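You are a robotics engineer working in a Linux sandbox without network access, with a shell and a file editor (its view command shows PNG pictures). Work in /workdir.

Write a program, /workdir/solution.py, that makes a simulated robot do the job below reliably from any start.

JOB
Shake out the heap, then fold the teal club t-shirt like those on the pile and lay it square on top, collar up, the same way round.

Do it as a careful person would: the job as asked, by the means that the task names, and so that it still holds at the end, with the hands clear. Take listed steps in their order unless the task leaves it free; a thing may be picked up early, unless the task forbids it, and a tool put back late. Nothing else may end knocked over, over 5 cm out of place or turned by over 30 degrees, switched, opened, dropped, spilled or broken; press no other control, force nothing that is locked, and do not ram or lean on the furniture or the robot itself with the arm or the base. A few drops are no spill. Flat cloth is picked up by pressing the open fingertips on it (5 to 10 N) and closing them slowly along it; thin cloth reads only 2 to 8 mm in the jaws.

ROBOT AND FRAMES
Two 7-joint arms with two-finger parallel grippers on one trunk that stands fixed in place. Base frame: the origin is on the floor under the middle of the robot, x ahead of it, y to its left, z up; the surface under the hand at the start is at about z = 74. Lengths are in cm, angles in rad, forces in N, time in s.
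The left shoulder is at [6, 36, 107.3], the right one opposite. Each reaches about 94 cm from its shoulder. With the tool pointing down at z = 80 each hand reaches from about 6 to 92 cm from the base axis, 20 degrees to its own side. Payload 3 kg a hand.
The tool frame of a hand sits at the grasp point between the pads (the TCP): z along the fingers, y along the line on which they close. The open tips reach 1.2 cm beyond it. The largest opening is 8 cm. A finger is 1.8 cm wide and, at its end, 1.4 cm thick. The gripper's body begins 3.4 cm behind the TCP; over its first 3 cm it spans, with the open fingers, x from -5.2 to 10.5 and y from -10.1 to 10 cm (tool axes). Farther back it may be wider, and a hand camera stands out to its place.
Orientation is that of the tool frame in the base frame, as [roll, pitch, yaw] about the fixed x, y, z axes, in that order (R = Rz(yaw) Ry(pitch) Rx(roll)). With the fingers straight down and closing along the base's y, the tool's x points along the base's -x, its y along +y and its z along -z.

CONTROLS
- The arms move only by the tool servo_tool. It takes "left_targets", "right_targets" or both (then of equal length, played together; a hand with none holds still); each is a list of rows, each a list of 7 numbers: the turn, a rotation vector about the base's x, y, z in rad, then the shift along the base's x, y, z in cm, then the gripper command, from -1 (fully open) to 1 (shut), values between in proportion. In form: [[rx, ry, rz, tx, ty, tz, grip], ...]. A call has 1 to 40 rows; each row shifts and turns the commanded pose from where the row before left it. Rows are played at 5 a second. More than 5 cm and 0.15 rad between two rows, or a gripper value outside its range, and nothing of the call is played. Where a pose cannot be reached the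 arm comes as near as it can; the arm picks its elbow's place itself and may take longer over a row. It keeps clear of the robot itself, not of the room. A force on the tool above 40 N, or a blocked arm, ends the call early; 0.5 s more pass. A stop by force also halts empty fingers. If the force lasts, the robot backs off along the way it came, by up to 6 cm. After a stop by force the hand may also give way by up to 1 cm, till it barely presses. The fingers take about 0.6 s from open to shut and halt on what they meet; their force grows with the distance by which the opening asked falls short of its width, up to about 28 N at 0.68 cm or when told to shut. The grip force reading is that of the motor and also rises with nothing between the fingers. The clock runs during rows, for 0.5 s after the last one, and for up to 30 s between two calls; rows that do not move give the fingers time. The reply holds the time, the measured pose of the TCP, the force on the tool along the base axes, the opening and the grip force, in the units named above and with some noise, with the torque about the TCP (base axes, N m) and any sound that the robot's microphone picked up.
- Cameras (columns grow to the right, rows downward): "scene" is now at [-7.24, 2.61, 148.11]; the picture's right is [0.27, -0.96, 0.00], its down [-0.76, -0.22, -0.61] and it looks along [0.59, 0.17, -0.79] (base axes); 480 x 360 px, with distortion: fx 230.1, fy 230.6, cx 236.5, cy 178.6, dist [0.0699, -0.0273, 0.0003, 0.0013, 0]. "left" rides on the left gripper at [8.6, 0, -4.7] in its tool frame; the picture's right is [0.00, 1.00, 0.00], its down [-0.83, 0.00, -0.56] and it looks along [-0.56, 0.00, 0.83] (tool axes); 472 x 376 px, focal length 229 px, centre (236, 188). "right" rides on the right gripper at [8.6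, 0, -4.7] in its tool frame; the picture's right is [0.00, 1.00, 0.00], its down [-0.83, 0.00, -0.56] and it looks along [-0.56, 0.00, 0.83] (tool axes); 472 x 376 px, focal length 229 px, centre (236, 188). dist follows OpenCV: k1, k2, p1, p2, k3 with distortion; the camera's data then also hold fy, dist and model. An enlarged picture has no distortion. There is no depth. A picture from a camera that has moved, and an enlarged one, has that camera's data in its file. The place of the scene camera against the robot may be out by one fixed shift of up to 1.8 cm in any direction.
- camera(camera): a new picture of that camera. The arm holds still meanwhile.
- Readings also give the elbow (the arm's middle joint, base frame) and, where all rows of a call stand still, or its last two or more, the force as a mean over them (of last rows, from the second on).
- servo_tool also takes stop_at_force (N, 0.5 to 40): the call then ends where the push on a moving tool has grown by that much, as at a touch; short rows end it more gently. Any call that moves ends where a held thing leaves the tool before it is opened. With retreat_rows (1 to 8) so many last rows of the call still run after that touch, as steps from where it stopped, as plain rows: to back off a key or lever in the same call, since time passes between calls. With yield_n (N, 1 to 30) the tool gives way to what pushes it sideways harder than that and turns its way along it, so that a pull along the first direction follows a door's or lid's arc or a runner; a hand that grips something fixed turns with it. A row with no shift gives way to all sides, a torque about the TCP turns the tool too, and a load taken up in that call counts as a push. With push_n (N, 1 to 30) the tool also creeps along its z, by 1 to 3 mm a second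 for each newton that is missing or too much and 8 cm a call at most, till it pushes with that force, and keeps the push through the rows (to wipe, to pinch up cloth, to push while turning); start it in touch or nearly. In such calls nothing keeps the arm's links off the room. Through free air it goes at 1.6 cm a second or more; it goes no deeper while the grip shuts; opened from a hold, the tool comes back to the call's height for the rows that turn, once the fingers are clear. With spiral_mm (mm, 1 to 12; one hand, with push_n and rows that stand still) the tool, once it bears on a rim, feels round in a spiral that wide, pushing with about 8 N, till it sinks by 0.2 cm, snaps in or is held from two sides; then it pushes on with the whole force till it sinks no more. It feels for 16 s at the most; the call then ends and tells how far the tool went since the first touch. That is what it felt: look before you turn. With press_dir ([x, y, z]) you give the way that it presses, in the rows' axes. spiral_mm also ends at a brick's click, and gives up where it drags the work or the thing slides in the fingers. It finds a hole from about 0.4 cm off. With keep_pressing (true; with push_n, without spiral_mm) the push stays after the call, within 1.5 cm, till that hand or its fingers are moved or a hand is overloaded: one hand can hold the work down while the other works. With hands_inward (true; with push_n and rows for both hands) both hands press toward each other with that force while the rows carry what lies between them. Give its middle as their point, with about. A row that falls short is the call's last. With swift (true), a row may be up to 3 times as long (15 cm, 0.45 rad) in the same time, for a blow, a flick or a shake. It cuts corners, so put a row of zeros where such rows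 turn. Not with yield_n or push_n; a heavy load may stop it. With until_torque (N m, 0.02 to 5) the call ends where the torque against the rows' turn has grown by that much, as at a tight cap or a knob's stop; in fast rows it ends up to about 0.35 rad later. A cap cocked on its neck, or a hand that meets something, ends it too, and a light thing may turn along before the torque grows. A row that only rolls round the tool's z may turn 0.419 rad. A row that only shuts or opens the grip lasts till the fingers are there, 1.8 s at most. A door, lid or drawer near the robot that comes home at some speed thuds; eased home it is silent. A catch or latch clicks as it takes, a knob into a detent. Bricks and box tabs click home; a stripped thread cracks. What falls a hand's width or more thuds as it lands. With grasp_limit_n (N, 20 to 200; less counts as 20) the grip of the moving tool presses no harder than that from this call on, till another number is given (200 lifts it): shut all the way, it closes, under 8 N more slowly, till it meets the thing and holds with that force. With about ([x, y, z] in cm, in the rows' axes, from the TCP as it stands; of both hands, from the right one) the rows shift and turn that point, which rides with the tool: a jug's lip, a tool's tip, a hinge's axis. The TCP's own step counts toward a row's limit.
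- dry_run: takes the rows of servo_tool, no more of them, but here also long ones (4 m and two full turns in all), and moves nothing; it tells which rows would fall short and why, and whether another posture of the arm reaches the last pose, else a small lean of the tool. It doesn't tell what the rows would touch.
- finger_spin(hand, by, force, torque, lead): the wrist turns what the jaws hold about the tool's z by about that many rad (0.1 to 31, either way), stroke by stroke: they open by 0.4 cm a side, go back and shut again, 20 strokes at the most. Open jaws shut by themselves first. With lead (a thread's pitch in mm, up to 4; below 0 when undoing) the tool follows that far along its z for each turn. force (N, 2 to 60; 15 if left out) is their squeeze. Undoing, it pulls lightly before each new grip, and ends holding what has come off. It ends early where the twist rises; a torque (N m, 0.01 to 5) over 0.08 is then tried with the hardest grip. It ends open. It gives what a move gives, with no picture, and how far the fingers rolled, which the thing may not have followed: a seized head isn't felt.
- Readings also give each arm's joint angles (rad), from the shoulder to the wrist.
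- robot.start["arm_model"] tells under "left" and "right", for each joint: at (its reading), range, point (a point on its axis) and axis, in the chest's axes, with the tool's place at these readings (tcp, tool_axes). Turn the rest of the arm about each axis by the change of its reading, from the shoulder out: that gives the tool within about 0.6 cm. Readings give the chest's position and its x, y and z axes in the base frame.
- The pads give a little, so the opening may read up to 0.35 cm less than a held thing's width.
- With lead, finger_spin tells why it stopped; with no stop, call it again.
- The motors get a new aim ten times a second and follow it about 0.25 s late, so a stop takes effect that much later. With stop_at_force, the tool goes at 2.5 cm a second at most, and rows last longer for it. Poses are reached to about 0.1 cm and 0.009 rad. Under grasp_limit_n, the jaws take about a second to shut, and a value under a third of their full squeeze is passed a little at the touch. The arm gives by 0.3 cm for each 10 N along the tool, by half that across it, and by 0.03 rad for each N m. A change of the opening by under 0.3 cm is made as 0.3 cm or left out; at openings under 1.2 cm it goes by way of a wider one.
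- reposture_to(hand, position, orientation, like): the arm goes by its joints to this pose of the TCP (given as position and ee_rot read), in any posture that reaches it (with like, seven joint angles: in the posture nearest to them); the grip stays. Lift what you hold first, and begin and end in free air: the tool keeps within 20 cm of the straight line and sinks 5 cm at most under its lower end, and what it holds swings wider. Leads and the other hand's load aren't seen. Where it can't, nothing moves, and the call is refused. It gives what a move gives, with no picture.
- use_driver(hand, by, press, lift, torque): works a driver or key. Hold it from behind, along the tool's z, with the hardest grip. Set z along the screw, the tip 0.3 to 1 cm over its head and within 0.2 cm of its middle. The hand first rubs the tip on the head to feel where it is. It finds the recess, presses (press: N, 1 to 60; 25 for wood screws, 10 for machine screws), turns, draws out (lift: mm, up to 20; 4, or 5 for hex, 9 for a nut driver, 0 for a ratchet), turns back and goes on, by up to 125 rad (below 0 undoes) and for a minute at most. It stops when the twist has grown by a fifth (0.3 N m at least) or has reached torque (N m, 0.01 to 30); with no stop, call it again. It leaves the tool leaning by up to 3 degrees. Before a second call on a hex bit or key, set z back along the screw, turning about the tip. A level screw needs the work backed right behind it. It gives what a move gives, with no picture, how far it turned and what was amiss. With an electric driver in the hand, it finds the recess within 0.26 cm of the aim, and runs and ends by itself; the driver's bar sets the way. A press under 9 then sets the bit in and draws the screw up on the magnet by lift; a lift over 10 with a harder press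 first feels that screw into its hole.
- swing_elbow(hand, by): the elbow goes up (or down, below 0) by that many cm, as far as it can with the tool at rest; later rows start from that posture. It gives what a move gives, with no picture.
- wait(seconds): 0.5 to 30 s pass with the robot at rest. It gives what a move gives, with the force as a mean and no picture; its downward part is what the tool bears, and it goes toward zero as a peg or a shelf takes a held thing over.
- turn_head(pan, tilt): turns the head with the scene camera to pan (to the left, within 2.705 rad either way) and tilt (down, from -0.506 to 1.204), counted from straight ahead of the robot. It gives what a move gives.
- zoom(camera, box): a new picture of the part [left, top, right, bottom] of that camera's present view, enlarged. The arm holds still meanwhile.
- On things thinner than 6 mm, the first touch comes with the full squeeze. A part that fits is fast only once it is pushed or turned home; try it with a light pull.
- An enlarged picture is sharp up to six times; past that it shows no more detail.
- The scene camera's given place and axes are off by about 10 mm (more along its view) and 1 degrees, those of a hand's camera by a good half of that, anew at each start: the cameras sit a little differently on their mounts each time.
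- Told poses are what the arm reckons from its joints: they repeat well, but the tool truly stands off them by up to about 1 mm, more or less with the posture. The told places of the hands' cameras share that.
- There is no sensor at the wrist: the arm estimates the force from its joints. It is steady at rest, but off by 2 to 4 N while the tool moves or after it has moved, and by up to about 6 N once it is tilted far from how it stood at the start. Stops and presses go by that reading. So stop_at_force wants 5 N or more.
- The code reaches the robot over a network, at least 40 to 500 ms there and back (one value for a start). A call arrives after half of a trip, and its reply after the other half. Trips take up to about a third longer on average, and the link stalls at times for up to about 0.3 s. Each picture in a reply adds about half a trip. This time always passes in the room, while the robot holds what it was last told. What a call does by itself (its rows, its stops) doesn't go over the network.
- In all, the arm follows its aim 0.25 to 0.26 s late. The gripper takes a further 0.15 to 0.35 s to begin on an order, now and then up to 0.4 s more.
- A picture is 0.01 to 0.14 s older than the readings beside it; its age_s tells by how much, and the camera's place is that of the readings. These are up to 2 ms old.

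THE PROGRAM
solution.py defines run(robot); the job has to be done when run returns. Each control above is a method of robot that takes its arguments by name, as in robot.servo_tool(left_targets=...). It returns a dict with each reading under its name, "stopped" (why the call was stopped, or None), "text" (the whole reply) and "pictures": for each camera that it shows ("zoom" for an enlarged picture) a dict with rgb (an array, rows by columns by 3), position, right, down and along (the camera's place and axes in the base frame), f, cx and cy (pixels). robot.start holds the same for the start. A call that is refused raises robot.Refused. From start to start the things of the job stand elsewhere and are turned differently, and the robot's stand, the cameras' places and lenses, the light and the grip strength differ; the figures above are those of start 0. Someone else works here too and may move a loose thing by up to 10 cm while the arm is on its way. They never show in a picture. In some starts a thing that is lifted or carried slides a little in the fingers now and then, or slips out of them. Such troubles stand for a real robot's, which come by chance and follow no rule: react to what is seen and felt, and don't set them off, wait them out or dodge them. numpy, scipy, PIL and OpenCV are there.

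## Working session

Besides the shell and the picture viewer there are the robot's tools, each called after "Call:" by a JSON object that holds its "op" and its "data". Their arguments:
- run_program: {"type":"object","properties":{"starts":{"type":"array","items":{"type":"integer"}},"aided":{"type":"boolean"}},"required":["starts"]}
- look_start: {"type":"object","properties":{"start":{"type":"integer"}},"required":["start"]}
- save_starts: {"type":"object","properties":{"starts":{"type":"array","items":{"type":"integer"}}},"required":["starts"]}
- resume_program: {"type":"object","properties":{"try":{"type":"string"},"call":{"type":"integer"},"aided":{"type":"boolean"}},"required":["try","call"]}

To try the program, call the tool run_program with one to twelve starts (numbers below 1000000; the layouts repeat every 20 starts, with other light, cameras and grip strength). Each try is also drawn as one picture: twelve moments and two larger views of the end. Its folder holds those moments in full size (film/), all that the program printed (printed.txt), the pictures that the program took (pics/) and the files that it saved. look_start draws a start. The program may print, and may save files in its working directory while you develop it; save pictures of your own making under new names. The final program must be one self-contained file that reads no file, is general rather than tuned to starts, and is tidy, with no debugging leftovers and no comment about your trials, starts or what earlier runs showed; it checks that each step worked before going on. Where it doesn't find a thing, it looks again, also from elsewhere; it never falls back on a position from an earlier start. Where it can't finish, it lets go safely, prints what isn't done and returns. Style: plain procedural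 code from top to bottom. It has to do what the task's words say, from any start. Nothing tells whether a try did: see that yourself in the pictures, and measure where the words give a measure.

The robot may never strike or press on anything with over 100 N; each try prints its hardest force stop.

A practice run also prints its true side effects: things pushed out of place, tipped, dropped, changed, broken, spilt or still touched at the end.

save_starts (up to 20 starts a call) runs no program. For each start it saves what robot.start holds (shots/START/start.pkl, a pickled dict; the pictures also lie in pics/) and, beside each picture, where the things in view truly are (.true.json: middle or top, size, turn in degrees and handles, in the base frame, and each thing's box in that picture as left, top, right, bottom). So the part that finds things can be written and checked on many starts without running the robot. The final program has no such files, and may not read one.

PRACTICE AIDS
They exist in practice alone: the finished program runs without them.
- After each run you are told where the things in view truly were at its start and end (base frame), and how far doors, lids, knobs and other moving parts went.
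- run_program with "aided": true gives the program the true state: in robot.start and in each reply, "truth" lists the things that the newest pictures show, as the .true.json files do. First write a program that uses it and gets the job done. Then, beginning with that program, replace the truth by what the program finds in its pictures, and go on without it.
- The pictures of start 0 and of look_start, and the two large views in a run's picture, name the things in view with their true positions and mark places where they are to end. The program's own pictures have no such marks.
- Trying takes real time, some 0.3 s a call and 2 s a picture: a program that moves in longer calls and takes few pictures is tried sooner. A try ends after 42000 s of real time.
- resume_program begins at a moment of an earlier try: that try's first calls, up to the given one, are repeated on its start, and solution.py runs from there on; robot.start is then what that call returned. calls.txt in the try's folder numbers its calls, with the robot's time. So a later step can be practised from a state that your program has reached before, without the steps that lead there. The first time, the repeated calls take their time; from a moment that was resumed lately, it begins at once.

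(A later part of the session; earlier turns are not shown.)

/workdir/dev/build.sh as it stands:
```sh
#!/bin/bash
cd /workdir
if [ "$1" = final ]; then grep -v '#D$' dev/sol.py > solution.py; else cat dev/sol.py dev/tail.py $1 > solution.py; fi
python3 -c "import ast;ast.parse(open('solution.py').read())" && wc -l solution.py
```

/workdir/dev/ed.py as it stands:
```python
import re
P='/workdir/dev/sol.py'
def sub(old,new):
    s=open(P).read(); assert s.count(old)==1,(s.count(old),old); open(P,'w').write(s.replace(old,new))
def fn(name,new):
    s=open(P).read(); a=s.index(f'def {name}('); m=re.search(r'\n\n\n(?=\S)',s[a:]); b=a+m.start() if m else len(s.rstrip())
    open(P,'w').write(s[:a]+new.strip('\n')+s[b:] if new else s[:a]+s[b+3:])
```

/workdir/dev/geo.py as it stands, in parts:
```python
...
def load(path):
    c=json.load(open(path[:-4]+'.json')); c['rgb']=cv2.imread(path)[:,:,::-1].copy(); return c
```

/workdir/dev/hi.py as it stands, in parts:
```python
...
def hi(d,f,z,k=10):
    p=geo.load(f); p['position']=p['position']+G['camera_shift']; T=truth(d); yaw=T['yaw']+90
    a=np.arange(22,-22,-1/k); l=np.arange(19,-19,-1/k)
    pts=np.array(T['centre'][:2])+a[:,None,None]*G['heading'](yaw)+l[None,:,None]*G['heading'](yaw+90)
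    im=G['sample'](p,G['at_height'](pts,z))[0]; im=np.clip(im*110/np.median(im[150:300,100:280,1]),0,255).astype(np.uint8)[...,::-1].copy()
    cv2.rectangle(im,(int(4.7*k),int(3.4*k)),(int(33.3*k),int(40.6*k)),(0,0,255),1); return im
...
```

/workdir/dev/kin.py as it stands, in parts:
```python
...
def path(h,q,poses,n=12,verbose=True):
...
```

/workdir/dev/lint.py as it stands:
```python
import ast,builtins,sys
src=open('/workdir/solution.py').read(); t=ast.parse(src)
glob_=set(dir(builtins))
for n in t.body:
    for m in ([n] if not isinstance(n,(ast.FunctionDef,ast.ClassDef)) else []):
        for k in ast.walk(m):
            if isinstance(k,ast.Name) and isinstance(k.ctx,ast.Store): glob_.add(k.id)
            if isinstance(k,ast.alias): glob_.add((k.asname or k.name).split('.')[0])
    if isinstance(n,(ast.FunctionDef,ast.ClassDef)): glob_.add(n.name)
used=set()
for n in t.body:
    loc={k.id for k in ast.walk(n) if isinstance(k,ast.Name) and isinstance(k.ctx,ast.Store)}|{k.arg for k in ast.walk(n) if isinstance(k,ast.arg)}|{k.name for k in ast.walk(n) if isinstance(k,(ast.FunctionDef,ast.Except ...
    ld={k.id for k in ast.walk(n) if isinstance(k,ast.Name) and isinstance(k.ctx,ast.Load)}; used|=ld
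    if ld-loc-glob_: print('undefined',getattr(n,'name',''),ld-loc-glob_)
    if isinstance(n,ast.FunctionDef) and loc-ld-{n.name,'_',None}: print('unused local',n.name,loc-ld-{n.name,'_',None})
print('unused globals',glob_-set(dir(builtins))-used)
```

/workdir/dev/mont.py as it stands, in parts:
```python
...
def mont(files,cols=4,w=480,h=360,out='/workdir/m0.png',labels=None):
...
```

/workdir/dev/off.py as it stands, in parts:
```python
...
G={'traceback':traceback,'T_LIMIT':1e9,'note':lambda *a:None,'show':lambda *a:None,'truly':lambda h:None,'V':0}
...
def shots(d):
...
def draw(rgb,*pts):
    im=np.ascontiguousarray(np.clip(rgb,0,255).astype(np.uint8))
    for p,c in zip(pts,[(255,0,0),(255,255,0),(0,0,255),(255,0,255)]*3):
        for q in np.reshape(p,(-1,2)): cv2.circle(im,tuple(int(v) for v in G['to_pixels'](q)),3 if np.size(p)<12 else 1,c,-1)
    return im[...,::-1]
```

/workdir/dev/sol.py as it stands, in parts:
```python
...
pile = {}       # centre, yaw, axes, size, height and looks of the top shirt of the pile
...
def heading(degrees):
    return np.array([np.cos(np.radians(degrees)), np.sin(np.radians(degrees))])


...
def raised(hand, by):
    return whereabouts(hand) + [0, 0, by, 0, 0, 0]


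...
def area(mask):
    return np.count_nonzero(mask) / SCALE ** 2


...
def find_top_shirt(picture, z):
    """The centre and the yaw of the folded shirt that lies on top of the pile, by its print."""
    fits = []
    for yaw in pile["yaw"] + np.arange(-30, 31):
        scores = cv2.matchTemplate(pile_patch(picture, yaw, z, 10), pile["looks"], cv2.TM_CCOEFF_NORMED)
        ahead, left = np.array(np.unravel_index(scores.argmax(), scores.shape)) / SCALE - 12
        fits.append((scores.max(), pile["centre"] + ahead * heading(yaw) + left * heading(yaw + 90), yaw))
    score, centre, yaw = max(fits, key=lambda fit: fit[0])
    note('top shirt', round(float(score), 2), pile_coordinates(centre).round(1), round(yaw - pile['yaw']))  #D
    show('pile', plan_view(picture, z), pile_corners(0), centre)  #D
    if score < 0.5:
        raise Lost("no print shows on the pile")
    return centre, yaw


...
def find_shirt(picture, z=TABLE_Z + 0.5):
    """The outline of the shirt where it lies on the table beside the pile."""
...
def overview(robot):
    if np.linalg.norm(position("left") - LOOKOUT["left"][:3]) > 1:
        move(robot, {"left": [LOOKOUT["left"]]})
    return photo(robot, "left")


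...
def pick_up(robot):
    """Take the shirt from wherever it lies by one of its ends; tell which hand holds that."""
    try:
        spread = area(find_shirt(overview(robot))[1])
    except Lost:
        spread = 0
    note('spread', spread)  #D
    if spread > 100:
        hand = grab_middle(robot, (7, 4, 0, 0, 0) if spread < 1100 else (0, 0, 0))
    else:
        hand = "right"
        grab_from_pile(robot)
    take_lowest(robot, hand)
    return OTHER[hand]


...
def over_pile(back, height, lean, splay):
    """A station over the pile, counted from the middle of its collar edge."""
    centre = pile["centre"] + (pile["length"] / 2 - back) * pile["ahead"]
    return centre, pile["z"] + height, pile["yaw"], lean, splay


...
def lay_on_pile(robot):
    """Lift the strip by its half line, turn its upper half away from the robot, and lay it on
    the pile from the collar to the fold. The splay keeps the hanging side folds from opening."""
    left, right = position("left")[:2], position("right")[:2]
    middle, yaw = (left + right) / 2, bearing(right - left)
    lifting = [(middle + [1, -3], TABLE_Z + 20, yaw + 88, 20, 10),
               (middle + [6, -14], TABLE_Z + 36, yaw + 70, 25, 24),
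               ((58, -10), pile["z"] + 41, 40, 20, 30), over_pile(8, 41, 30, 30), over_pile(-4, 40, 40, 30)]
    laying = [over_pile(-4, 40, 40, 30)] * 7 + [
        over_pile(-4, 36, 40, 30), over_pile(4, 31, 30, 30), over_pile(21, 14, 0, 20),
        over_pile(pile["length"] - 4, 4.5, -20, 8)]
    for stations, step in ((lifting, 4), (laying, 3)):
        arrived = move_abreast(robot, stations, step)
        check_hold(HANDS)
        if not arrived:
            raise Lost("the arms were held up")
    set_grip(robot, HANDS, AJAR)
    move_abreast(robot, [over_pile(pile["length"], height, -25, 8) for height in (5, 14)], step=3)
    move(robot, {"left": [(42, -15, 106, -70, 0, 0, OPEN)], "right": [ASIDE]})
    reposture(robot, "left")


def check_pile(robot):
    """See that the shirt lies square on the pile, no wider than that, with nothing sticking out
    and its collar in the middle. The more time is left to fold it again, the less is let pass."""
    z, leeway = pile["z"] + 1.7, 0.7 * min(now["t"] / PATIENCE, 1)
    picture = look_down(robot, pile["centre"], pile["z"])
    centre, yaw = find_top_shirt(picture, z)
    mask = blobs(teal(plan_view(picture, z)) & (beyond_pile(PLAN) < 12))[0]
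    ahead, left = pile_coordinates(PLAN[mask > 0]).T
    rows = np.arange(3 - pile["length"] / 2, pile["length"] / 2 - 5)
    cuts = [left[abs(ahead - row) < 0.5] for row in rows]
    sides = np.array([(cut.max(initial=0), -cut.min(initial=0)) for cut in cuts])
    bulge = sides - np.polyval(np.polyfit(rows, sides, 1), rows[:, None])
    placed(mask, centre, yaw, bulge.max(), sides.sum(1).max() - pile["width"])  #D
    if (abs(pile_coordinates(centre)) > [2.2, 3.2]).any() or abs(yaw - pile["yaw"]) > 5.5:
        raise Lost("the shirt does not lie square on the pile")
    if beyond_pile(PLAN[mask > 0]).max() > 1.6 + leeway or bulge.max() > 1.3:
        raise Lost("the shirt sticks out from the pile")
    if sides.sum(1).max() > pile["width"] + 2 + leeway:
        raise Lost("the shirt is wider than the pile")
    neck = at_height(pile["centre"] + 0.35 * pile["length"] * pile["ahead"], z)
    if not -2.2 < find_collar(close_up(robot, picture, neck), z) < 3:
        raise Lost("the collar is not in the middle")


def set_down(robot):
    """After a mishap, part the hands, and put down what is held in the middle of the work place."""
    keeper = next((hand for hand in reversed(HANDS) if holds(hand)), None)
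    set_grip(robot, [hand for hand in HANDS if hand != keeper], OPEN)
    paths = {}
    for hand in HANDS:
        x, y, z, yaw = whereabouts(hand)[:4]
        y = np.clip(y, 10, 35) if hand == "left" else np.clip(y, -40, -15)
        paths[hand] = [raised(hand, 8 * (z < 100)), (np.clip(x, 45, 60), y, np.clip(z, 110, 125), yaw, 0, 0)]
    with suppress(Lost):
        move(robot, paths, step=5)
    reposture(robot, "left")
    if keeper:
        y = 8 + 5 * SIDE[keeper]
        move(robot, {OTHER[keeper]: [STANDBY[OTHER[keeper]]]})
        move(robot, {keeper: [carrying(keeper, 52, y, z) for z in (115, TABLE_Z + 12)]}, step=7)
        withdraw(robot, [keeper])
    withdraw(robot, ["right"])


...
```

```bash
cd /workdir; python3 - <<'E'
import sys; sys.path.insert(0,'dev')
from ed import *
sub("area(find_shirt(overview(robot))[1])","area(find_shirt(overview(robot)))")
sub('''        fits.append((scores.max(), pile["centre"] + ahead * heading(yaw) + left * heading(yaw + 90), yaw))
''','''        centre = pile["centre"] + ahead * heading(yaw) + left * heading(yaw + 90)
        fits.append((scores.max(), centre, yaw))
''')
sub('''               ((58, -10), pile["z"] + 41, 40, 20, 30), over_pile(8, 41, 30, 30), over_pile(-4, 40, 40, 30)]''','''               ((58, -10), pile["z"] + 41, 40, 20, 30),
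               over_pile(8, 41, 30, 30), over_pile(-4, 40, 40, 30)]''')
sub('''        paths[hand] = [raised(hand, 8 * (z < 100)), (np.clip(x, 45, 60), y, np.clip(z, 110, 125), yaw, 0, 0)]''','''        paths[hand] = [raised(hand, 8 * (z < 100)),
                       (np.clip(x, 45, 60), y, np.clip(z, 110, 125), yaw, 0, 0)]''')
E
dev/build.sh final; python3 dev/lint.py; cp dev/sol.py dev/sol_030.py
cat > dev/t_all.py <<'E'
from off import *
G['placed']=lambda m,c,y,b,w: print(' bulge %.1f wide %.1f out %.1f'%(b,w,G['beyond_pile'](G['PLAN'][m>0]).max()),end='')
class Stop(Exception): pass
def stop(*a,**k): raise Stop()
for d in sorted(glob.glob('runs/028_start*')):
    S=list(shots(d)); P=G['pile']; G['camera_shift'][2]=77.85-P['z']; P['z']=77.85; G['put_pile'](P['centre']+.4*P['ahead'],P['yaw']); G['now']['t']=250
    for i,(n,who,f,T) in enumerate(S):
        p=geo.load(f); G['overview']=lambda r:p
        if 'look_down' in who: p['position']=p['position']+G['camera_shift']
        if who.endswith('check_pile/look_down/photo'):
            G['look_down']=lambda *a:p; G['close_up']=lambda *a:p; print(d,end='')
            try: G['check_pile'](None); print(' ok')
            except G['Lost'] as e: print('  ',e)
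        if 'turn_print_up/overview' in who:
            G['take_line']=stop
            try: G['fold_sides'](None,*G['turn_print_up'](None))
            except Stop: pass
        if 'take_half_line' in who: r=G['find_strip'](p); print('   strip %.1f'%r[1],(np.diff(r[2])[:,0]-P['width']).round(1))
        if who.endswith('take_side/photo'): G['hem_lies_far'](p)
        if who.endswith('pick_up/overview/photo'):
            G['grab_middle']=G['grab_from_pile']=stop
            try: G['pick_up'](None)
            except Stop: pass
E
python3 dev/t_all.py
```

```text
1106 solution.py
unused globals {'run'}
   strip 69.3 [-1.7 -1.6 -1.7 -2.  -2.1 -1.7 -1.8]
runs/028_start19 bulge 0.5 wide 2.0 out 1.5 ok
   strip 70.6 [-0.4 -0.   0.2  0.2 -0.  -0.4 -0.7]
runs/028_start21 bulge 1.0 wide 1.7 out 1.9   the shirt sticks out from the pile
   strip 69.1 [-1.9 -1.6 -1.8 -1.5 -1.5 -1.3 -1. ]
runs/028_start22 bulge 0.5 wide 2.4 out 1.3   the shirt is wider than the pile
   strip 70.3 [-1.1 -1.  -1.1 -1.2 -1.4 -1.3 -1.3]
runs/028_start24 bulge 0.3 wide 2.1 out 1.6   the shirt is wider than the pile
   strip 70.8 [-1.2 -1.4 -1.3 -1.7 -1.8 -1.6 -1.5]
runs/028_start28 bulge 0.2 wide 2.3 out 1.9   the shirt sticks out from the pile
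   strip 69.9 [-0.7 -0.5 -0.6 -0.6 -0.7 -0.8 -0.6]
runs/028_start30 bulge 0.6 wide 2.1 out 1.3 ok
   strip 70.3 [-0.9 -0.5 -0.6 -0.9 -1.4 -1.8 -1.5]
runs/028_start32 bulge 0.7 wide 1.7 out 1.2 ok
   strip 70.3 [-0.7 -0.6 -0.9 -0.9 -0.9 -0.8 -1. ]
runs/028_start32 bulge 0.3 wide 1.4 out 1.6 ok
   strip 68.9 [-1.7 -1.5 -1.7 -2.  -2.  -2.1 -1.7]
runs/028_start33 bulge 0.4 wide 0.5 out 0.9 ok
   strip 68.8 [-1.4 -0.9 -0.8 -1.  -1.2 -1.4 -1.5]
runs/028_start34 bulge 0.5 wide 0.9 out 1.2 ok
   strip 69.5 [-2.1 -1.4 -1.3 -1.3 -1.5 -1.4 -1.3]
runs/028_start35 bulge 0.5 wide 2.5 out 2.2   the shirt sticks out from the pile
   strip 68.2 [ 0.9  3.1  2.9  2.9  2.3  0.8 -0.2]
   strip 69.2 [-2.  -2.3 -2.1 -1.9 -2.  -1.9 -0.9]
runs/028_start38 bulge 0.5 wide 2.5 out 2.4   the shirt sticks out from the pile
```

```bash
cd /workdir; python3 - <<'E'
import sys; sys.path.insert(0,'dev')
from ed import *
sub("0.7 * min(now","0.5 * min(now")
sub("> 1.6 + leeway","> 1.9 + leeway")
sub('pile["width"] + 2 + leeway','pile["width"] + 2.1 + leeway')
E
dev/build.sh final; python3 dev/lint.py; cp dev/sol.py dev/sol_030.py
```

```text
1106 solution.py
unused globals {'run'}
```

Call:
{"op": "run_program", "data": {"starts": [40,41,42,43,44,45,46,47,48,49,50,51]}}

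```text
start 40: the program ran to its end; ended at 243 s after 102 calls; force stops 0; side effects: none; picture: runs/030_start40/film.png
truly, at the start (base frame, cm): teal club t-shirt middle [47.5, 8.2, 78.4], its own corners (two of the hem, then the upper outer ends) [[56.7, 9.9, 74.3], [46.6, 6.3, 74.2], [54.3, 21.4, 75.2], [54.9, 2.9, 74.1]], the middle of its top edge [36.3, 10.3, 74.4], 12% lying open; folded club t-shirt middle [51.4, -33.0, 76.9], turned -84.0 degrees; folded club t-shirt middle [52.3, -33.3, 74.9], turned -85.0 degrees
truly, at the end (base frame, cm): teal club t-shirt middle [50.8, -32.6, 79.3], its own corners (two of the hem, then the upper outer ends) [[64.8, -24.8, 78.5], [65.8, -40.6, 78.8], [57.7, -30.2, 80.6], [59.0, -30.9, 78.8]], the middle of its top edge [67.7, -30.1, 78.1], 28% lying open; folded club t-shirt middle [51.4, -33.0, 76.9], turned -84.0 degrees; folded club t-shirt middle [52.3, -33.3, 74.9], turned -85.0 degrees
The shirt lies folded on the pile.

start 41: the program ran to its end; ended at 711 s after 277 calls; force stops 0; side effects: none; picture: runs/030_start41/film.png
truly, at the start (base frame, cm): teal club t-shirt middle [42.7, 11.7, 78.4], its own corners (two of the hem, then the upper outer ends) [[33.3, 10.8, 74.3], [43.7, 13.6, 74.2], [34.8, -0.9, 75.2], [35.7, 17.6, 74.1]], the middle of its top edge [53.6, 8.7, 74.4], 12% lying open; folded club t-shirt middle [44.1, -32.3, 76.9], turned -89.0 degrees; folded club t-shirt middle [44.9, -32.7, 74.9], turned -90.0 degrees
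truly, at the end (base frame, cm): teal club t-shirt middle [42.6, -31.6, 79.5], its own corners (two of the hem, then the upper outer ends) [[54.0, -25.0, 78.5], [56.3, -36.8, 78.4], [51.4, -31.1, 79.8], [49.4, -32.3, 78.5]], the middle of its top edge [60.4, -30.0, 78.1], 28% lying open; folded club t-shirt middle [44.1, -32.3, 76.9], turned -89.0 degrees; folded club t-shirt middle [44.9, -32.7, 74.9], turned -90.0 degrees
Attempt 1 failed: the shirt is wider than the pile.
The shirt lies folded on the pile.

start 42: the program ran to its end; ended at 240 s after 102 calls; force stops 0; side effects: none; picture: runs/030_start42/film.png
truly, at the start (base frame, cm): teal club t-shirt middle [47.2, 9.3, 78.4], its own corners (two of the hem, then the upper outer ends) [[56.4, 11.0, 74.3], [46.3, 7.4, 74.2], [54.0, 22.5, 75.2], [54.6, 4.1, 74.1]], the middle of its top edge [36.0, 11.5, 74.4], 12% lying open; folded club t-shirt middle [51.0, -31.9, 76.9], turned -84.0 degrees
truly, at the end (base frame, cm): teal club t-shirt middle [50.1, -31.5, 79.4], its own corners (two of the hem, then the upper outer ends) [[63.0, -26.1, 78.5], [65.3, -38.1, 78.6], [56.8, -25.5, 80.2], [57.0, -31.7, 78.4]], the middle of its top edge [67.9, -29.4, 78.1], 28% lying open; folded club t-shirt middle [51.0, -31.9, 76.9], turned -84.0 degrees; folded club t-shirt middle [51.9, -32.2, 74.9], turned -85.0 degrees
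The shirt lies folded on the pile.

start 43: the program ran to its end; ended at 276 s after 112 calls; force stops 0; side effects: none; picture: runs/030_start43/film.png
truly, at the start (base frame, cm): teal club t-shirt middle [43.0, 15.6, 78.4], its own corners (two of the hem, then the upper outer ends) [[33.8, 13.8, 74.3], [43.8, 17.5, 74.2], [36.3, 2.3, 75.2], [35.5, 20.7, 74.1]], the middle of its top edge [54.2, 13.6, 74.4], 12% lying open
truly, at the end (base frame, cm): teal club t-shirt middle [48.0, -29.2, 79.5], its own corners (two of the hem, then the upper outer ends) [[59.5, -22.7, 79.0], [62.2, -36.2, 78.1], [56.2, -29.8, 78.4], [54.9, -26.8, 79.2]], the middle of its top edge [65.9, -25.6, 78.1], 29% lying open; folded club t-shirt middle [49.4, -29.4, 76.9], turned -81.0 degrees; folded club t-shirt middle [50.1, -29.6, 74.9], turned -83.0 degrees
The shirt lies folded on the pile.

start 44: the program ran to its end; ended at 860 s after 386 calls; force stops 0; side effects: none; picture: runs/030_start44/film.png
truly, at the start (base frame, cm): teal club t-shirt middle [45.2, 11.9, 78.4], its own corners (two of the hem, then the upper outer ends) [[35.9, 10.8, 74.3], [46.2, 13.7, 74.2], [37.6, -0.9, 75.2], [38.2, 17.6, 74.1]], the middle of its top edge [56.3, 9.1, 74.4], 12% lying open; yellow cloth middle [76.0, -35.8, 76.6], its own corners [[73.7, -35.9, 74.1], [79.6, -46.0, 75.6], [82.0, -27.3, 76.0], [77.3, -22.0, 74.2]], 21% lying open; folded club t-shirt middle [47.8, -32.8, 76.9], turned -87.0 degrees; folded club t-shirt middle [48.7, -33.2, 74.9], turned -89.0 degrees
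truly, at the end (base frame, cm): teal club t-shirt middle [46.9, -32.4, 79.6], its own corners (two of the hem, then the upper outer ends) [[60.8, -26.2, 78.9], [58.3, -43.7, 78.3], [55.7, -33.5, 80.7], [53.6, -26.9, 79.1]], the middle of its top edge [65.5, -30.0, 78.1], 29% lying open; folded club t-shirt middle [47.8, -32.8, 76.9], turned -87.0 degrees; folded club t-shirt middle [48.7, -33.2, 74.9], turned -89.0 degrees
Attempt 1 failed: the shirt sticks out from the pile.
The shirt lies folded on the pile.

start 45: the program ran to its end; ended at 1775 s after 782 calls; force stops 1, the hardest at 40 N; side effects: none; picture: runs/030_start45/film.png
truly, at the start (base frame, cm): teal club t-shirt middle [46.7, 7.0, 78.4], its own corners (two of the hem, then the upper outer ends) [[56.0, 8.0, 74.3], [45.7, 5.2, 74.2], [54.4, 19.7, 75.2], [53.7, 1.2, 74.1]], the middle of its top edge [35.7, 9.9, 74.4], 12% lying open; folded club t-shirt middle [47.6, -34.3, 76.9], turned -88.0 degrees; folded club t-shirt middle [48.4, -34.7, 74.9], turned -90.0 degrees; yellow cloth middle [75.1, -36.5, 76.6], its own corners [[72.8, -36.6, 74.1], [78.6, -46.7, 75.6], [81.2, -28.1, 76.0], [76.5, -22.7, 74.2]], 21% lying open
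truly, at the end (base frame, cm): teal club t-shirt middle [46.4, -34.4, 79.3], its own corners (two of the hem, then the upper outer ends) [[60.0, -29.2, 78.8], [61.8, -40.8, 79.1], [55.1, -29.5, 80.1], [53.1, -36.3, 78.8]], the middle of its top edge [64.4, -34.1, 78.1], 28% lying open; folded club t-shirt middle [47.6, -34.3, 76.9], turned -88.0 degrees; folded club t-shirt middle [48.4, -34.7, 74.9], turned -90.0 degrees
Attempt 1 failed: the sleeve could not be pinched.
Attempt 2 failed: the shirt slipped from a hand.
Attempt 3 failed: the half line could not be pinched.
Attempt 4 failed: the sleeve could not be pinched.
Attempt 5 failed: the half line could not be pinched.
Attempt 6 failed: the shirt slipped from a hand.
Attempt 7 failed: the shirt slipped from a hand.
The shirt lies folded on the pile.

start 46: the program ran to its end; ended at 240 s after 102 calls; force stops 0; side effects: none; picture: runs/030_start46/film.png
truly, at the start (base frame, cm): teal club t-shirt middle [45.0, 8.8, 78.4], its own corners (two of the hem, then the upper outer ends) [[54.3, 10.3, 74.3], [44.1, 6.8, 74.2], [52.0, 21.9, 75.2], [52.3, 3.4, 74.1]], the middle of its top edge [33.9, 11.0, 74.4], 12% lying open; folded club t-shirt middle [48.5, -34.3, 76.9], turned -83.0 degrees; folded club t-shirt middle [49.2, -34.5, 74.9], turned -85.0 degrees
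truly, at the end (base frame, cm): teal club t-shirt middle [47.3, -33.9, 79.4], its own corners (two of the hem, then the upper outer ends) [[59.6, -27.3, 78.5], [61.9, -39.1, 78.1], [55.1, -33.8, 79.1], [54.9, -32.3, 79.8]], the middle of its top edge [64.9, -30.3, 78.1], 28% lying open; folded club t-shirt middle [48.5, -34.4, 76.9], turned -83.0 degrees; folded club t-shirt middle [49.2, -34.5, 74.9], turned -85.0 degrees
The shirt lies folded on the pile.

start 47: the program ran to its end; ended at 240 s after 103 calls; force stops 0; side effects: none; picture: runs/030_start47/film.png
truly, at the start (base frame, cm): teal club t-shirt middle [44.9, 6.1, 78.4], its own corners (two of the hem, then the upper outer ends) [[54.2, 7.2, 74.3], [43.9, 4.3, 74.2], [52.5, 18.9, 75.2], [52.0, 0.4, 74.1]], the middle of its top edge [33.9, 8.9, 74.4], 12% lying open; folded club t-shirt middle [45.7, -34.2, 76.9], turned -87.0 degrees; yellow cloth middle [73.8, -37.1, 76.6], its own corners [[71.5, -37.2, 74.1], [77.4, -47.3, 75.6], [79.8, -28.7, 76.0], [75.1, -23.3, 74.2]], 21% lying open; folded club t-shirt middle [46.5, -34.6, 74.9], turned -89.0 degrees
truly, at the end (base frame, cm): teal club t-shirt middle [45.1, -33.8, 79.5], its own corners (two of the hem, then the upper outer ends) [[54.9, -28.2, 79.5], [59.2, -39.2, 78.1], [53.8, -31.7, 80.1], [53.9, -32.6, 79.7]], the middle of its top edge [62.4, -32.6, 78.1], 28% lying open; folded club t-shirt middle [45.7, -34.2, 76.9], turned -87.0 degrees; folded club t-shirt middle [46.5, -34.6, 74.9], turned -89.0 degrees
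The shirt lies folded on the pile.

start 48: the program ran to its end; ended at 410 s after 183 calls; force stops 0; side effects: none; picture: runs/030_start48/film.png
truly, at the start (base frame, cm): teal club t-shirt middle [50.7, 5.9, 78.4], its own corners (two of the hem, then the upper outer ends) [[60.0, 5.6, 74.3], [49.4, 4.2, 74.2], [60.1, 17.4, 75.2], [56.8, -0.8, 74.1]], the middle of its top edge [40.2, 10.3, 74.4], 12% lying open; folded club t-shirt middle [45.8, -35.2, 76.9], turned -96.0 degrees; folded club t-shirt middle [46.6, -35.7, 74.9], turned -98.0 degrees; yellow cloth middle [72.7, -41.2, 76.6], its own corners [[70.5, -41.0, 74.1], [74.8, -51.8, 75.6], [80.0, -33.7, 76.0], [76.1, -27.7, 74.2]], 21% lying open
truly, at the end (base frame, cm): teal club t-shirt middle [44.2, -35.7, 79.4], its own corners (two of the hem, then the upper outer ends) [[58.2, -29.7, 79.0], [56.6, -40.1, 78.1], [54.0, -38.6, 80.4], [51.1, -35.5, 78.4]], the middle of its top edge [61.2, -37.3, 78.1], 28% lying open; folded club t-shirt middle [45.8, -35.2, 76.9], turned -96.0 degrees; folded club t-shirt middle [46.6, -35.7, 74.9], turned -98.0 degrees
Attempt 1 failed: the shirt does not lie flat.
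The shirt lies folded on the pile.

start 49: the program ran to its end; ended at 1978 s after 928 calls; force stops 0; side effects: none; picture: runs/030_start49/film.png
truly, at the start (base frame, cm): teal club t-shirt middle [48.5, -0.2, 78.4], its own corners (two of the hem, then the upper outer ends) [[57.9, -0.5, 74.3], [47.2, -1.9, 74.2], [57.9, 11.3, 75.2], [54.6, -6.9, 74.1]], the middle of its top edge [38.0, 4.2, 74.4], 12% lying open; folded club t-shirt middle [44.4, -34.1, 76.9], turned -95.0 degrees; folded club t-shirt middle [45.0, -34.5, 74.9], turned -96.0 degrees; yellow cloth middle [70.6, -47.2, 76.6], its own corners [[68.4, -47.0, 74.1], [72.7, -57.8, 75.6], [77.9, -39.7, 76.0], [74.0, -33.7, 74.2]], 21% lying open
truly, at the end (base frame, cm): teal club t-shirt middle [43.0, -34.0, 79.7], its own corners (two of the hem, then the upper outer ends) [[55.0, -27.1, 78.4], [56.7, -43.7, 78.2], [50.2, -36.0, 79.3], [51.0, -30.5, 79.7]], the middle of its top edge [60.6, -36.0, 78.1], 28% lying open; folded club t-shirt middle [44.4, -34.1, 76.9], turned -95.0 degrees; folded club t-shirt middle [45.0, -34.5, 74.9], turned -96.0 degrees
Attempt 1 failed: the sleeve could not be pinched.
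Attempt 2 failed: the shirt slipped from a hand.
Attempt 3 failed: the sides are not folded evenly.
Attempt 4 failed: the shirt slipped from a hand.
Attempt 5 failed: the sleeve could not be pinched.
Attempt 6 failed: the sleeve could not be pinched.
Attempt 7 failed: the sides are not folded evenly.
Attempt 8 failed: the shirt slipped from a hand.
The shirt lies folded on the pile.

start 50: the program ran to its end; ended at 1764 s after 687 calls; force stops 0; side effects: none; picture: runs/030_start50/film.png
truly, at the start (base frame, cm): teal club t-shirt middle [45.0, 5.9, 78.4], its own corners (two of the hem, then the upper outer ends) [[35.7, 6.0, 74.3], [46.3, 7.6, 74.2], [35.9, -5.8, 75.2], [38.7, 12.4, 74.1]], the middle of its top edge [55.6, 1.8, 74.4], 12% lying open
truly, at the end (base frame, cm): teal club t-shirt middle [41.1, -39.8, 79.5], its own corners (two of the hem, then the upper outer ends) [[55.2, -33.5, 79.6], [52.8, -49.2, 78.6], [46.8, -43.1, 78.5], [49.8, -38.8, 79.2]], the middle of its top edge [58.6, -39.9, 78.2], 28% lying open; folded club t-shirt middle [42.5, -40.0, 76.9], turned -94.0 degrees; folded club t-shirt middle [43.3, -40.4, 74.9], turned -96.0 degrees
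Attempt 1 failed: the sides are not folded evenly.
Attempt 2 failed: the collar is not in the middle.
Attempt 3 failed: the sides are not folded evenly.
Attempt 4 failed: the sides are not folded evenly.
The shirt lies folded on the pile.

start 51: the program ran to its end; ended at 591 s after 226 calls; force stops 0; side effects: none; picture: runs/030_start51/film.png
truly, at the start (base frame, cm): teal club t-shirt middle [45.5, 6.9, 78.4], its own corners (two of the hem, then the upper outer ends) [[54.8, 8.1, 74.3], [44.6, 5.0, 74.2], [53.0, 19.8, 75.2], [52.7, 1.3, 74.1]], the middle of its top edge [34.5, 9.6, 74.4], 12% lying open; yellow cloth middle [75.0, -36.0, 76.6], its own corners [[72.8, -36.1, 74.1], [78.8, -46.0, 75.6], [80.9, -27.4, 76.0], [76.1, -22.1, 74.2]], 21% lying open; folded club t-shirt middle [47.3, -32.9, 76.9], turned -85.0 degrees; folded club t-shirt middle [48.0, -33.0, 74.9], turned -86.0 degrees
truly, at the end (base frame, cm): teal club t-shirt middle [46.1, -32.6, 79.4], its own corners (two of the hem, then the upper outer ends) [[58.4, -27.2, 78.8], [61.5, -37.3, 78.1], [54.1, -28.7, 80.5], [53.5, -32.7, 78.4]], the middle of its top edge [63.7, -30.0, 78.1], 28% lying open; folded club t-shirt middle [47.3, -32.9, 76.9], turned -85.0 degrees; folded club t-shirt middle [48.0, -33.0, 74.9], turned -86.0 degrees
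Attempt 1 failed: the half line could not be pinched.
The shirt lies folded on the pile.
```

```bash
cd /workdir; head -30 runs/030_start45/calls.txt | cut -c1-200; ls runs/030_start45/pics | wc -l; ls runs/030_start45/pics | tail -6; grep -n "stopped\|left the" runs/030_start45/calls.txt | cut -c1-160 | head; cat > dev/fin.py <<'E'
"""end views of final-build runs: replays the survey on the saved pictures"""
from hi import *
def pics(d): return [f for f in sorted(glob.glob(d+'/pics/*.png')) if '/000_' not in f]
def resurvey(d):
    fs=pics(d); G['pile'].clear(); G['lay_out'](*G['find_table']([geo.load(f) for f in fs[:2]])); it=iter(fs[2:])
    def look(*a):
        p=geo.load(next(it)); p['position']=p['position']+G['camera_shift']; return p
    def feel(r): G['camera_shift'][2]=77.85-G['pile']['z']; G['pile']['z']=77.85; return True
    G['look_down'],G['feel_pile']=look,feel; assert G['measure_pile'](None,(46,-32)); return fs
if __name__=='__main__':
    ims=[];lab=[]
    for d in sys.argv[2:]:
        fs=resurvey(d); f=[f for f in fs if 'right' in f][-1]; P=G['pile']; ims.append(hi(d,f,79.55)); lab.append(d[5:])
        p=geo.load(f); p['position']=p['position']+G['camera_shift']; G['look_down']=G['close_up']=lambda *a:p; G['now']['t']=0
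        def placed(m,c,y,b,w):
            q=G['pile_coordinates'](G['PLAN'][m>0]); h=np.array([P['length'],P['width']])/2; a,z=q.max(0)-h,-q.min(0)-h
            print(d[5:],'edges beyond pile: far %.1f near %.1f left %.1f right %.1f | length %+.1f width %+.1f bulge %.1f yaw %d collar %.1f'%(a[0],z[0],a[1],z[1],a[0]+z[0],w,b,round(y-P['yaw']),G['find_collar'](p,79.55)))
        G['placed']=placed
        try: G['check_pile'](None)
        except G['Lost'] as e: print('    (',e,')')
    mont(ims,int(sys.argv[1]),380,440,labels=lab)
E
python3 dev/fin.py 4 runs/030_start*
```

```text
1 1.9 s servo_tool
2 2.0 s camera
3 2.2 s camera
4 3.2 s servo_tool
5 3.3 s camera
6 4.4 s servo_tool
7 4.5 s camera
8 7.8 s servo_tool
9 7.9 s camera
10 11.1 s servo_tool
11 11.2 s camera
12 13.9 s servo_tool
13 18.2 s servo_tool
14 19.4 s servo_tool
15 20.8 s turn_head
16 20.9 s camera
17 21.1 s camera
18 23.3 s servo_tool
19 30.8 s servo_tool
20 33.9 s servo_tool
21 38.5 s servo_tool
22 38.6 s camera
23 38.8 s camera
24 39.0 s camera
25 39.1 s camera
26 42.8 s servo_tool
27 42.9 s camera
28 45.9 s servo_tool
29 50.1 s servo_tool
30 53.2 s servo_tool
404
816_right.json
816_right.png
829_right.json
829_right.png
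830_zoom.json
830_zoom.png
030_start40 edges beyond pile: far 0.9 near -0.6 left 1.7 right 0.8 | length +0.3 width +2.1 bulge 0.5 yaw 0 collar -1.2
    ( the shirt is wider than the pile )
030_start41 edges beyond pile: far 0.6 near 0.4 left 0.7 right -0.3 | length +1.0 width +0.5 bulge 0.4 yaw 3 collar -0.8
030_start42 edges beyond pile: far 1.4 near -0.2 left 0.5 right 0.1 | length +1.1 width +0.3 bulge 0.3 yaw 1 collar 0.2
030_start43 edges beyond pile: far 1.4 near 0.3 left 1.2 right 0.3 | length +1.7 width +1.5 bulge 0.5 yaw 2 collar -1.4
030_start44 edges beyond pile: far 1.8 near -0.7 left 0.5 right 0.6 | length +1.1 width +0.8 bulge 0.5 yaw 4 collar -0.4
030_start45 edges beyond pile: far 1.0 near 0.1 left 1.1 right 0.9 | length +1.1 width +1.7 bulge 0.4 yaw 0 collar 0.8
030_start46 edges beyond pile: far 0.8 near -0.0 left 1.2 right 0.0 | length +0.8 width +1.3 bulge 0.5 yaw 3 collar -0.1
030_start47 edges beyond pile: far 1.4 near -0.4 left 0.8 right 1.0 | length +1.1 width +1.3 bulge 0.3 yaw 0 collar 2.4
030_start48 edges beyond pile: far 0.1 near 0.4 left 0.5 right 1.1 | length +0.4 width +1.2 bulge 0.6 yaw -1 collar 2.1
030_start49 edges beyond pile: far 1.2 near -0.0 left 0.9 right 1.5 | length +1.2 width +2.3 bulge 0.4 yaw -1 collar 1.6
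    ( the shirt is wider than the pile )
030_start50 edges beyond pile: far 0.9 near 0.0 left 0.9 right 0.7 | length +0.9 width +1.2 bulge 0.5 yaw 3 collar -1.2
030_start51 edges beyond pile: far 1.0 near -0.1 left 1.0 right 0.8 | length +0.9 width +1.8 bulge 0.3 yaw 0 collar -4.0
    ( the collar is not in the middle )
```

View /workdir/m0.png

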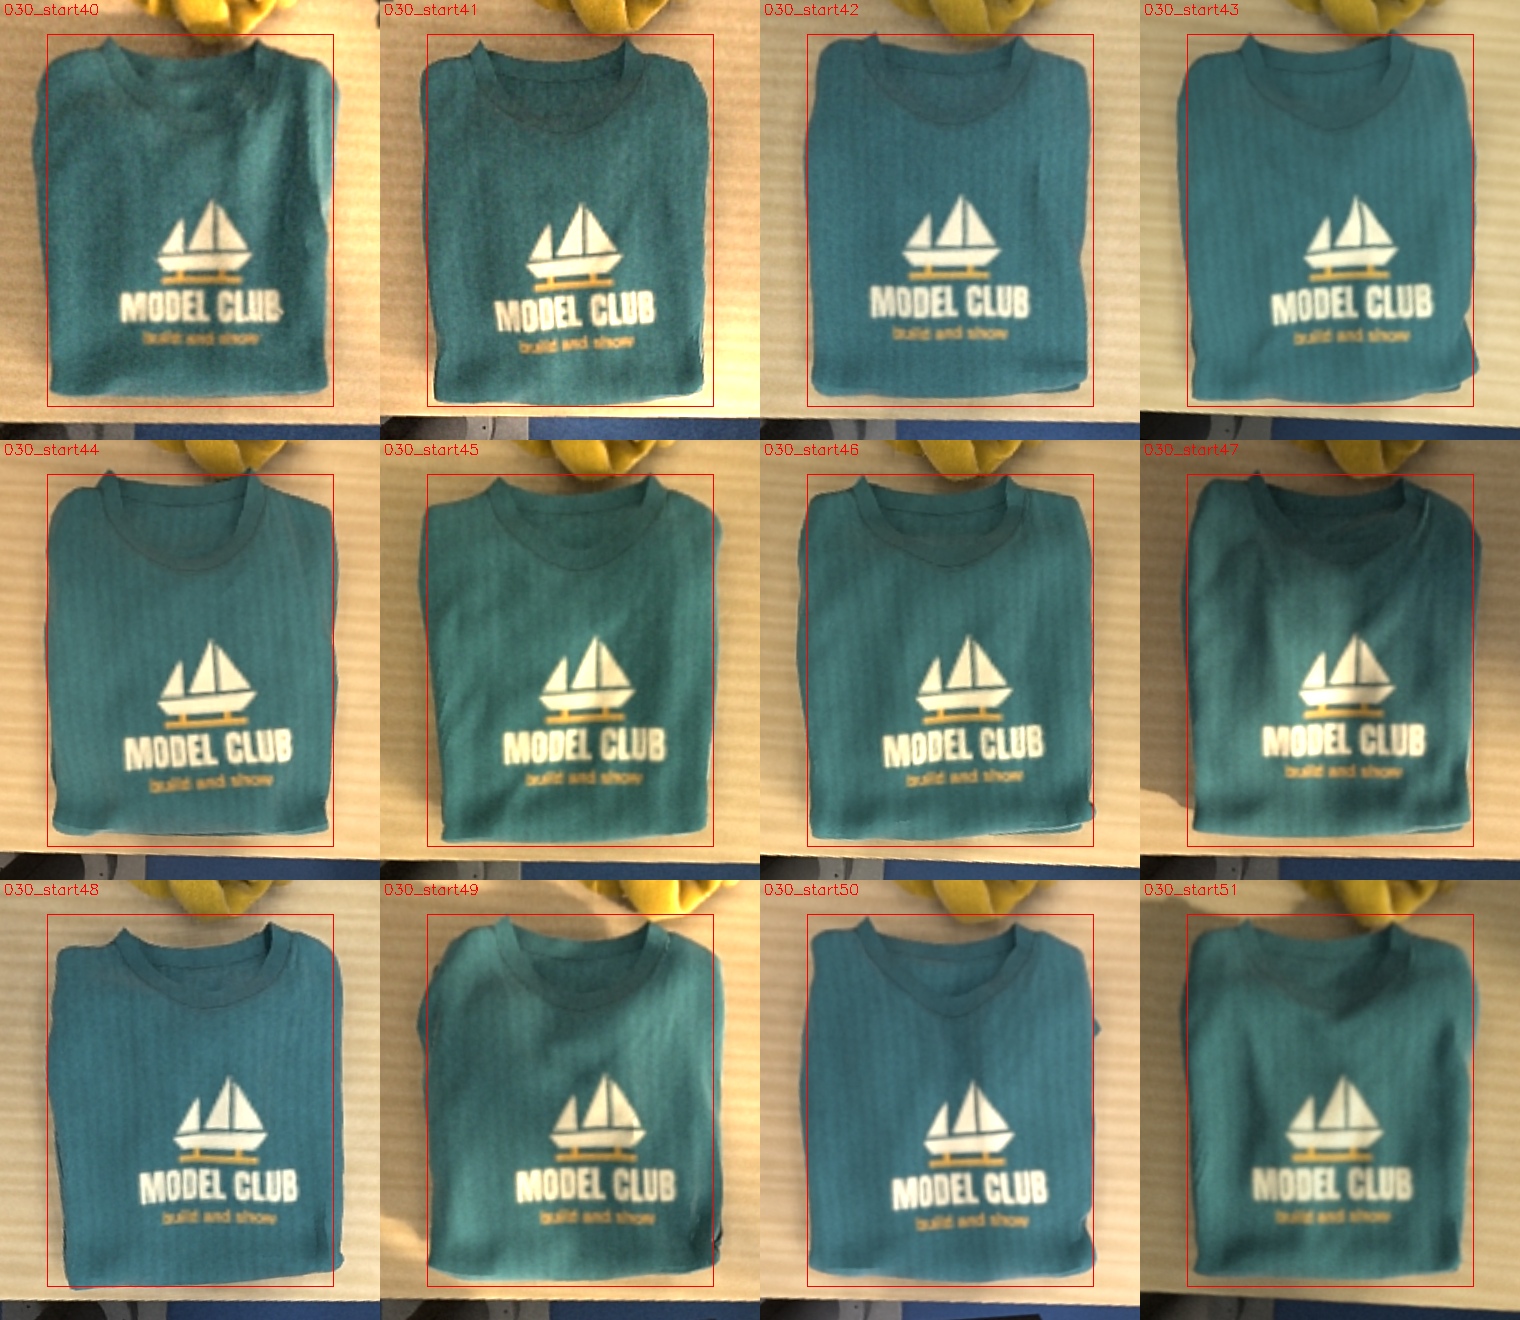

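```bash
cd /workdir; cat > dev/seq.py <<'E'
from fin import *
d=sys.argv[1]; fs=resurvey(d); print(G['table']['corner'],G['table']['yaw'],G['free_width'](),G['pile']['width'],G['camera_shift'])
calls=[l.split() for l in open(d+'/calls.txt')]; cams=[c for c in calls if c[3] in('camera','zoom')]; assert len(cams)==len(fs)
ims=[];lab=[]; lo,hi_=(int(sys.argv[2]),int(sys.argv[3])) if len(sys.argv)>2 else (0,9999)
for c,f in list(zip(cams,fs))[6:]:
    if not lo<=int(c[0])<=hi_ or 'scene' in f or 'zoom' in f: continue
    p=geo.load(f)
    if p['position'][2]<118: continue
    if 'right' in f and p['position'][1]>-20:
        p['position']=p['position']+G['camera_shift']
        try:
            r=G['find_strip'](p); print(c[:2],'strip %.1f'%r[1],(np.diff(r[2])[:,0]-G['pile']['width']).round(1),'off %.1f'%(r[3][0]-r[2][1:4].mean()))
        except G['Lost']: pass
    ims.append(draw(G['plan_view'](p,74.5)*1.2)[90:360,40:(500)]); lab.append('%s %.0fs %s'%(c[0],float(c[1]),f[-9:-4]))
mont(ims,7,274,161,labels=lab)
E
python3 dev/seq.py runs/030_start45
```

```text
[28.         54.56106827] 0.0 74.26393879070709 27.870750427246094 [0.49928407 0.02674736 0.85      ]
['265', '578.1'] strip 69.3 [-1.8 -1.6 -1.5 -1.4 -1.4 -1.5 -1.6] off 2.1
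['422', '977.8'] strip 69.6 [-1.8 -2.1 -2.  -1.7 -1.7 -2.1 -2.7] off 1.3
['769', '1730.7'] strip 68.6 [-1.6 -2.2 -2.5 -2.4 -1.7 -1.4 -0. ] off 1.0
```

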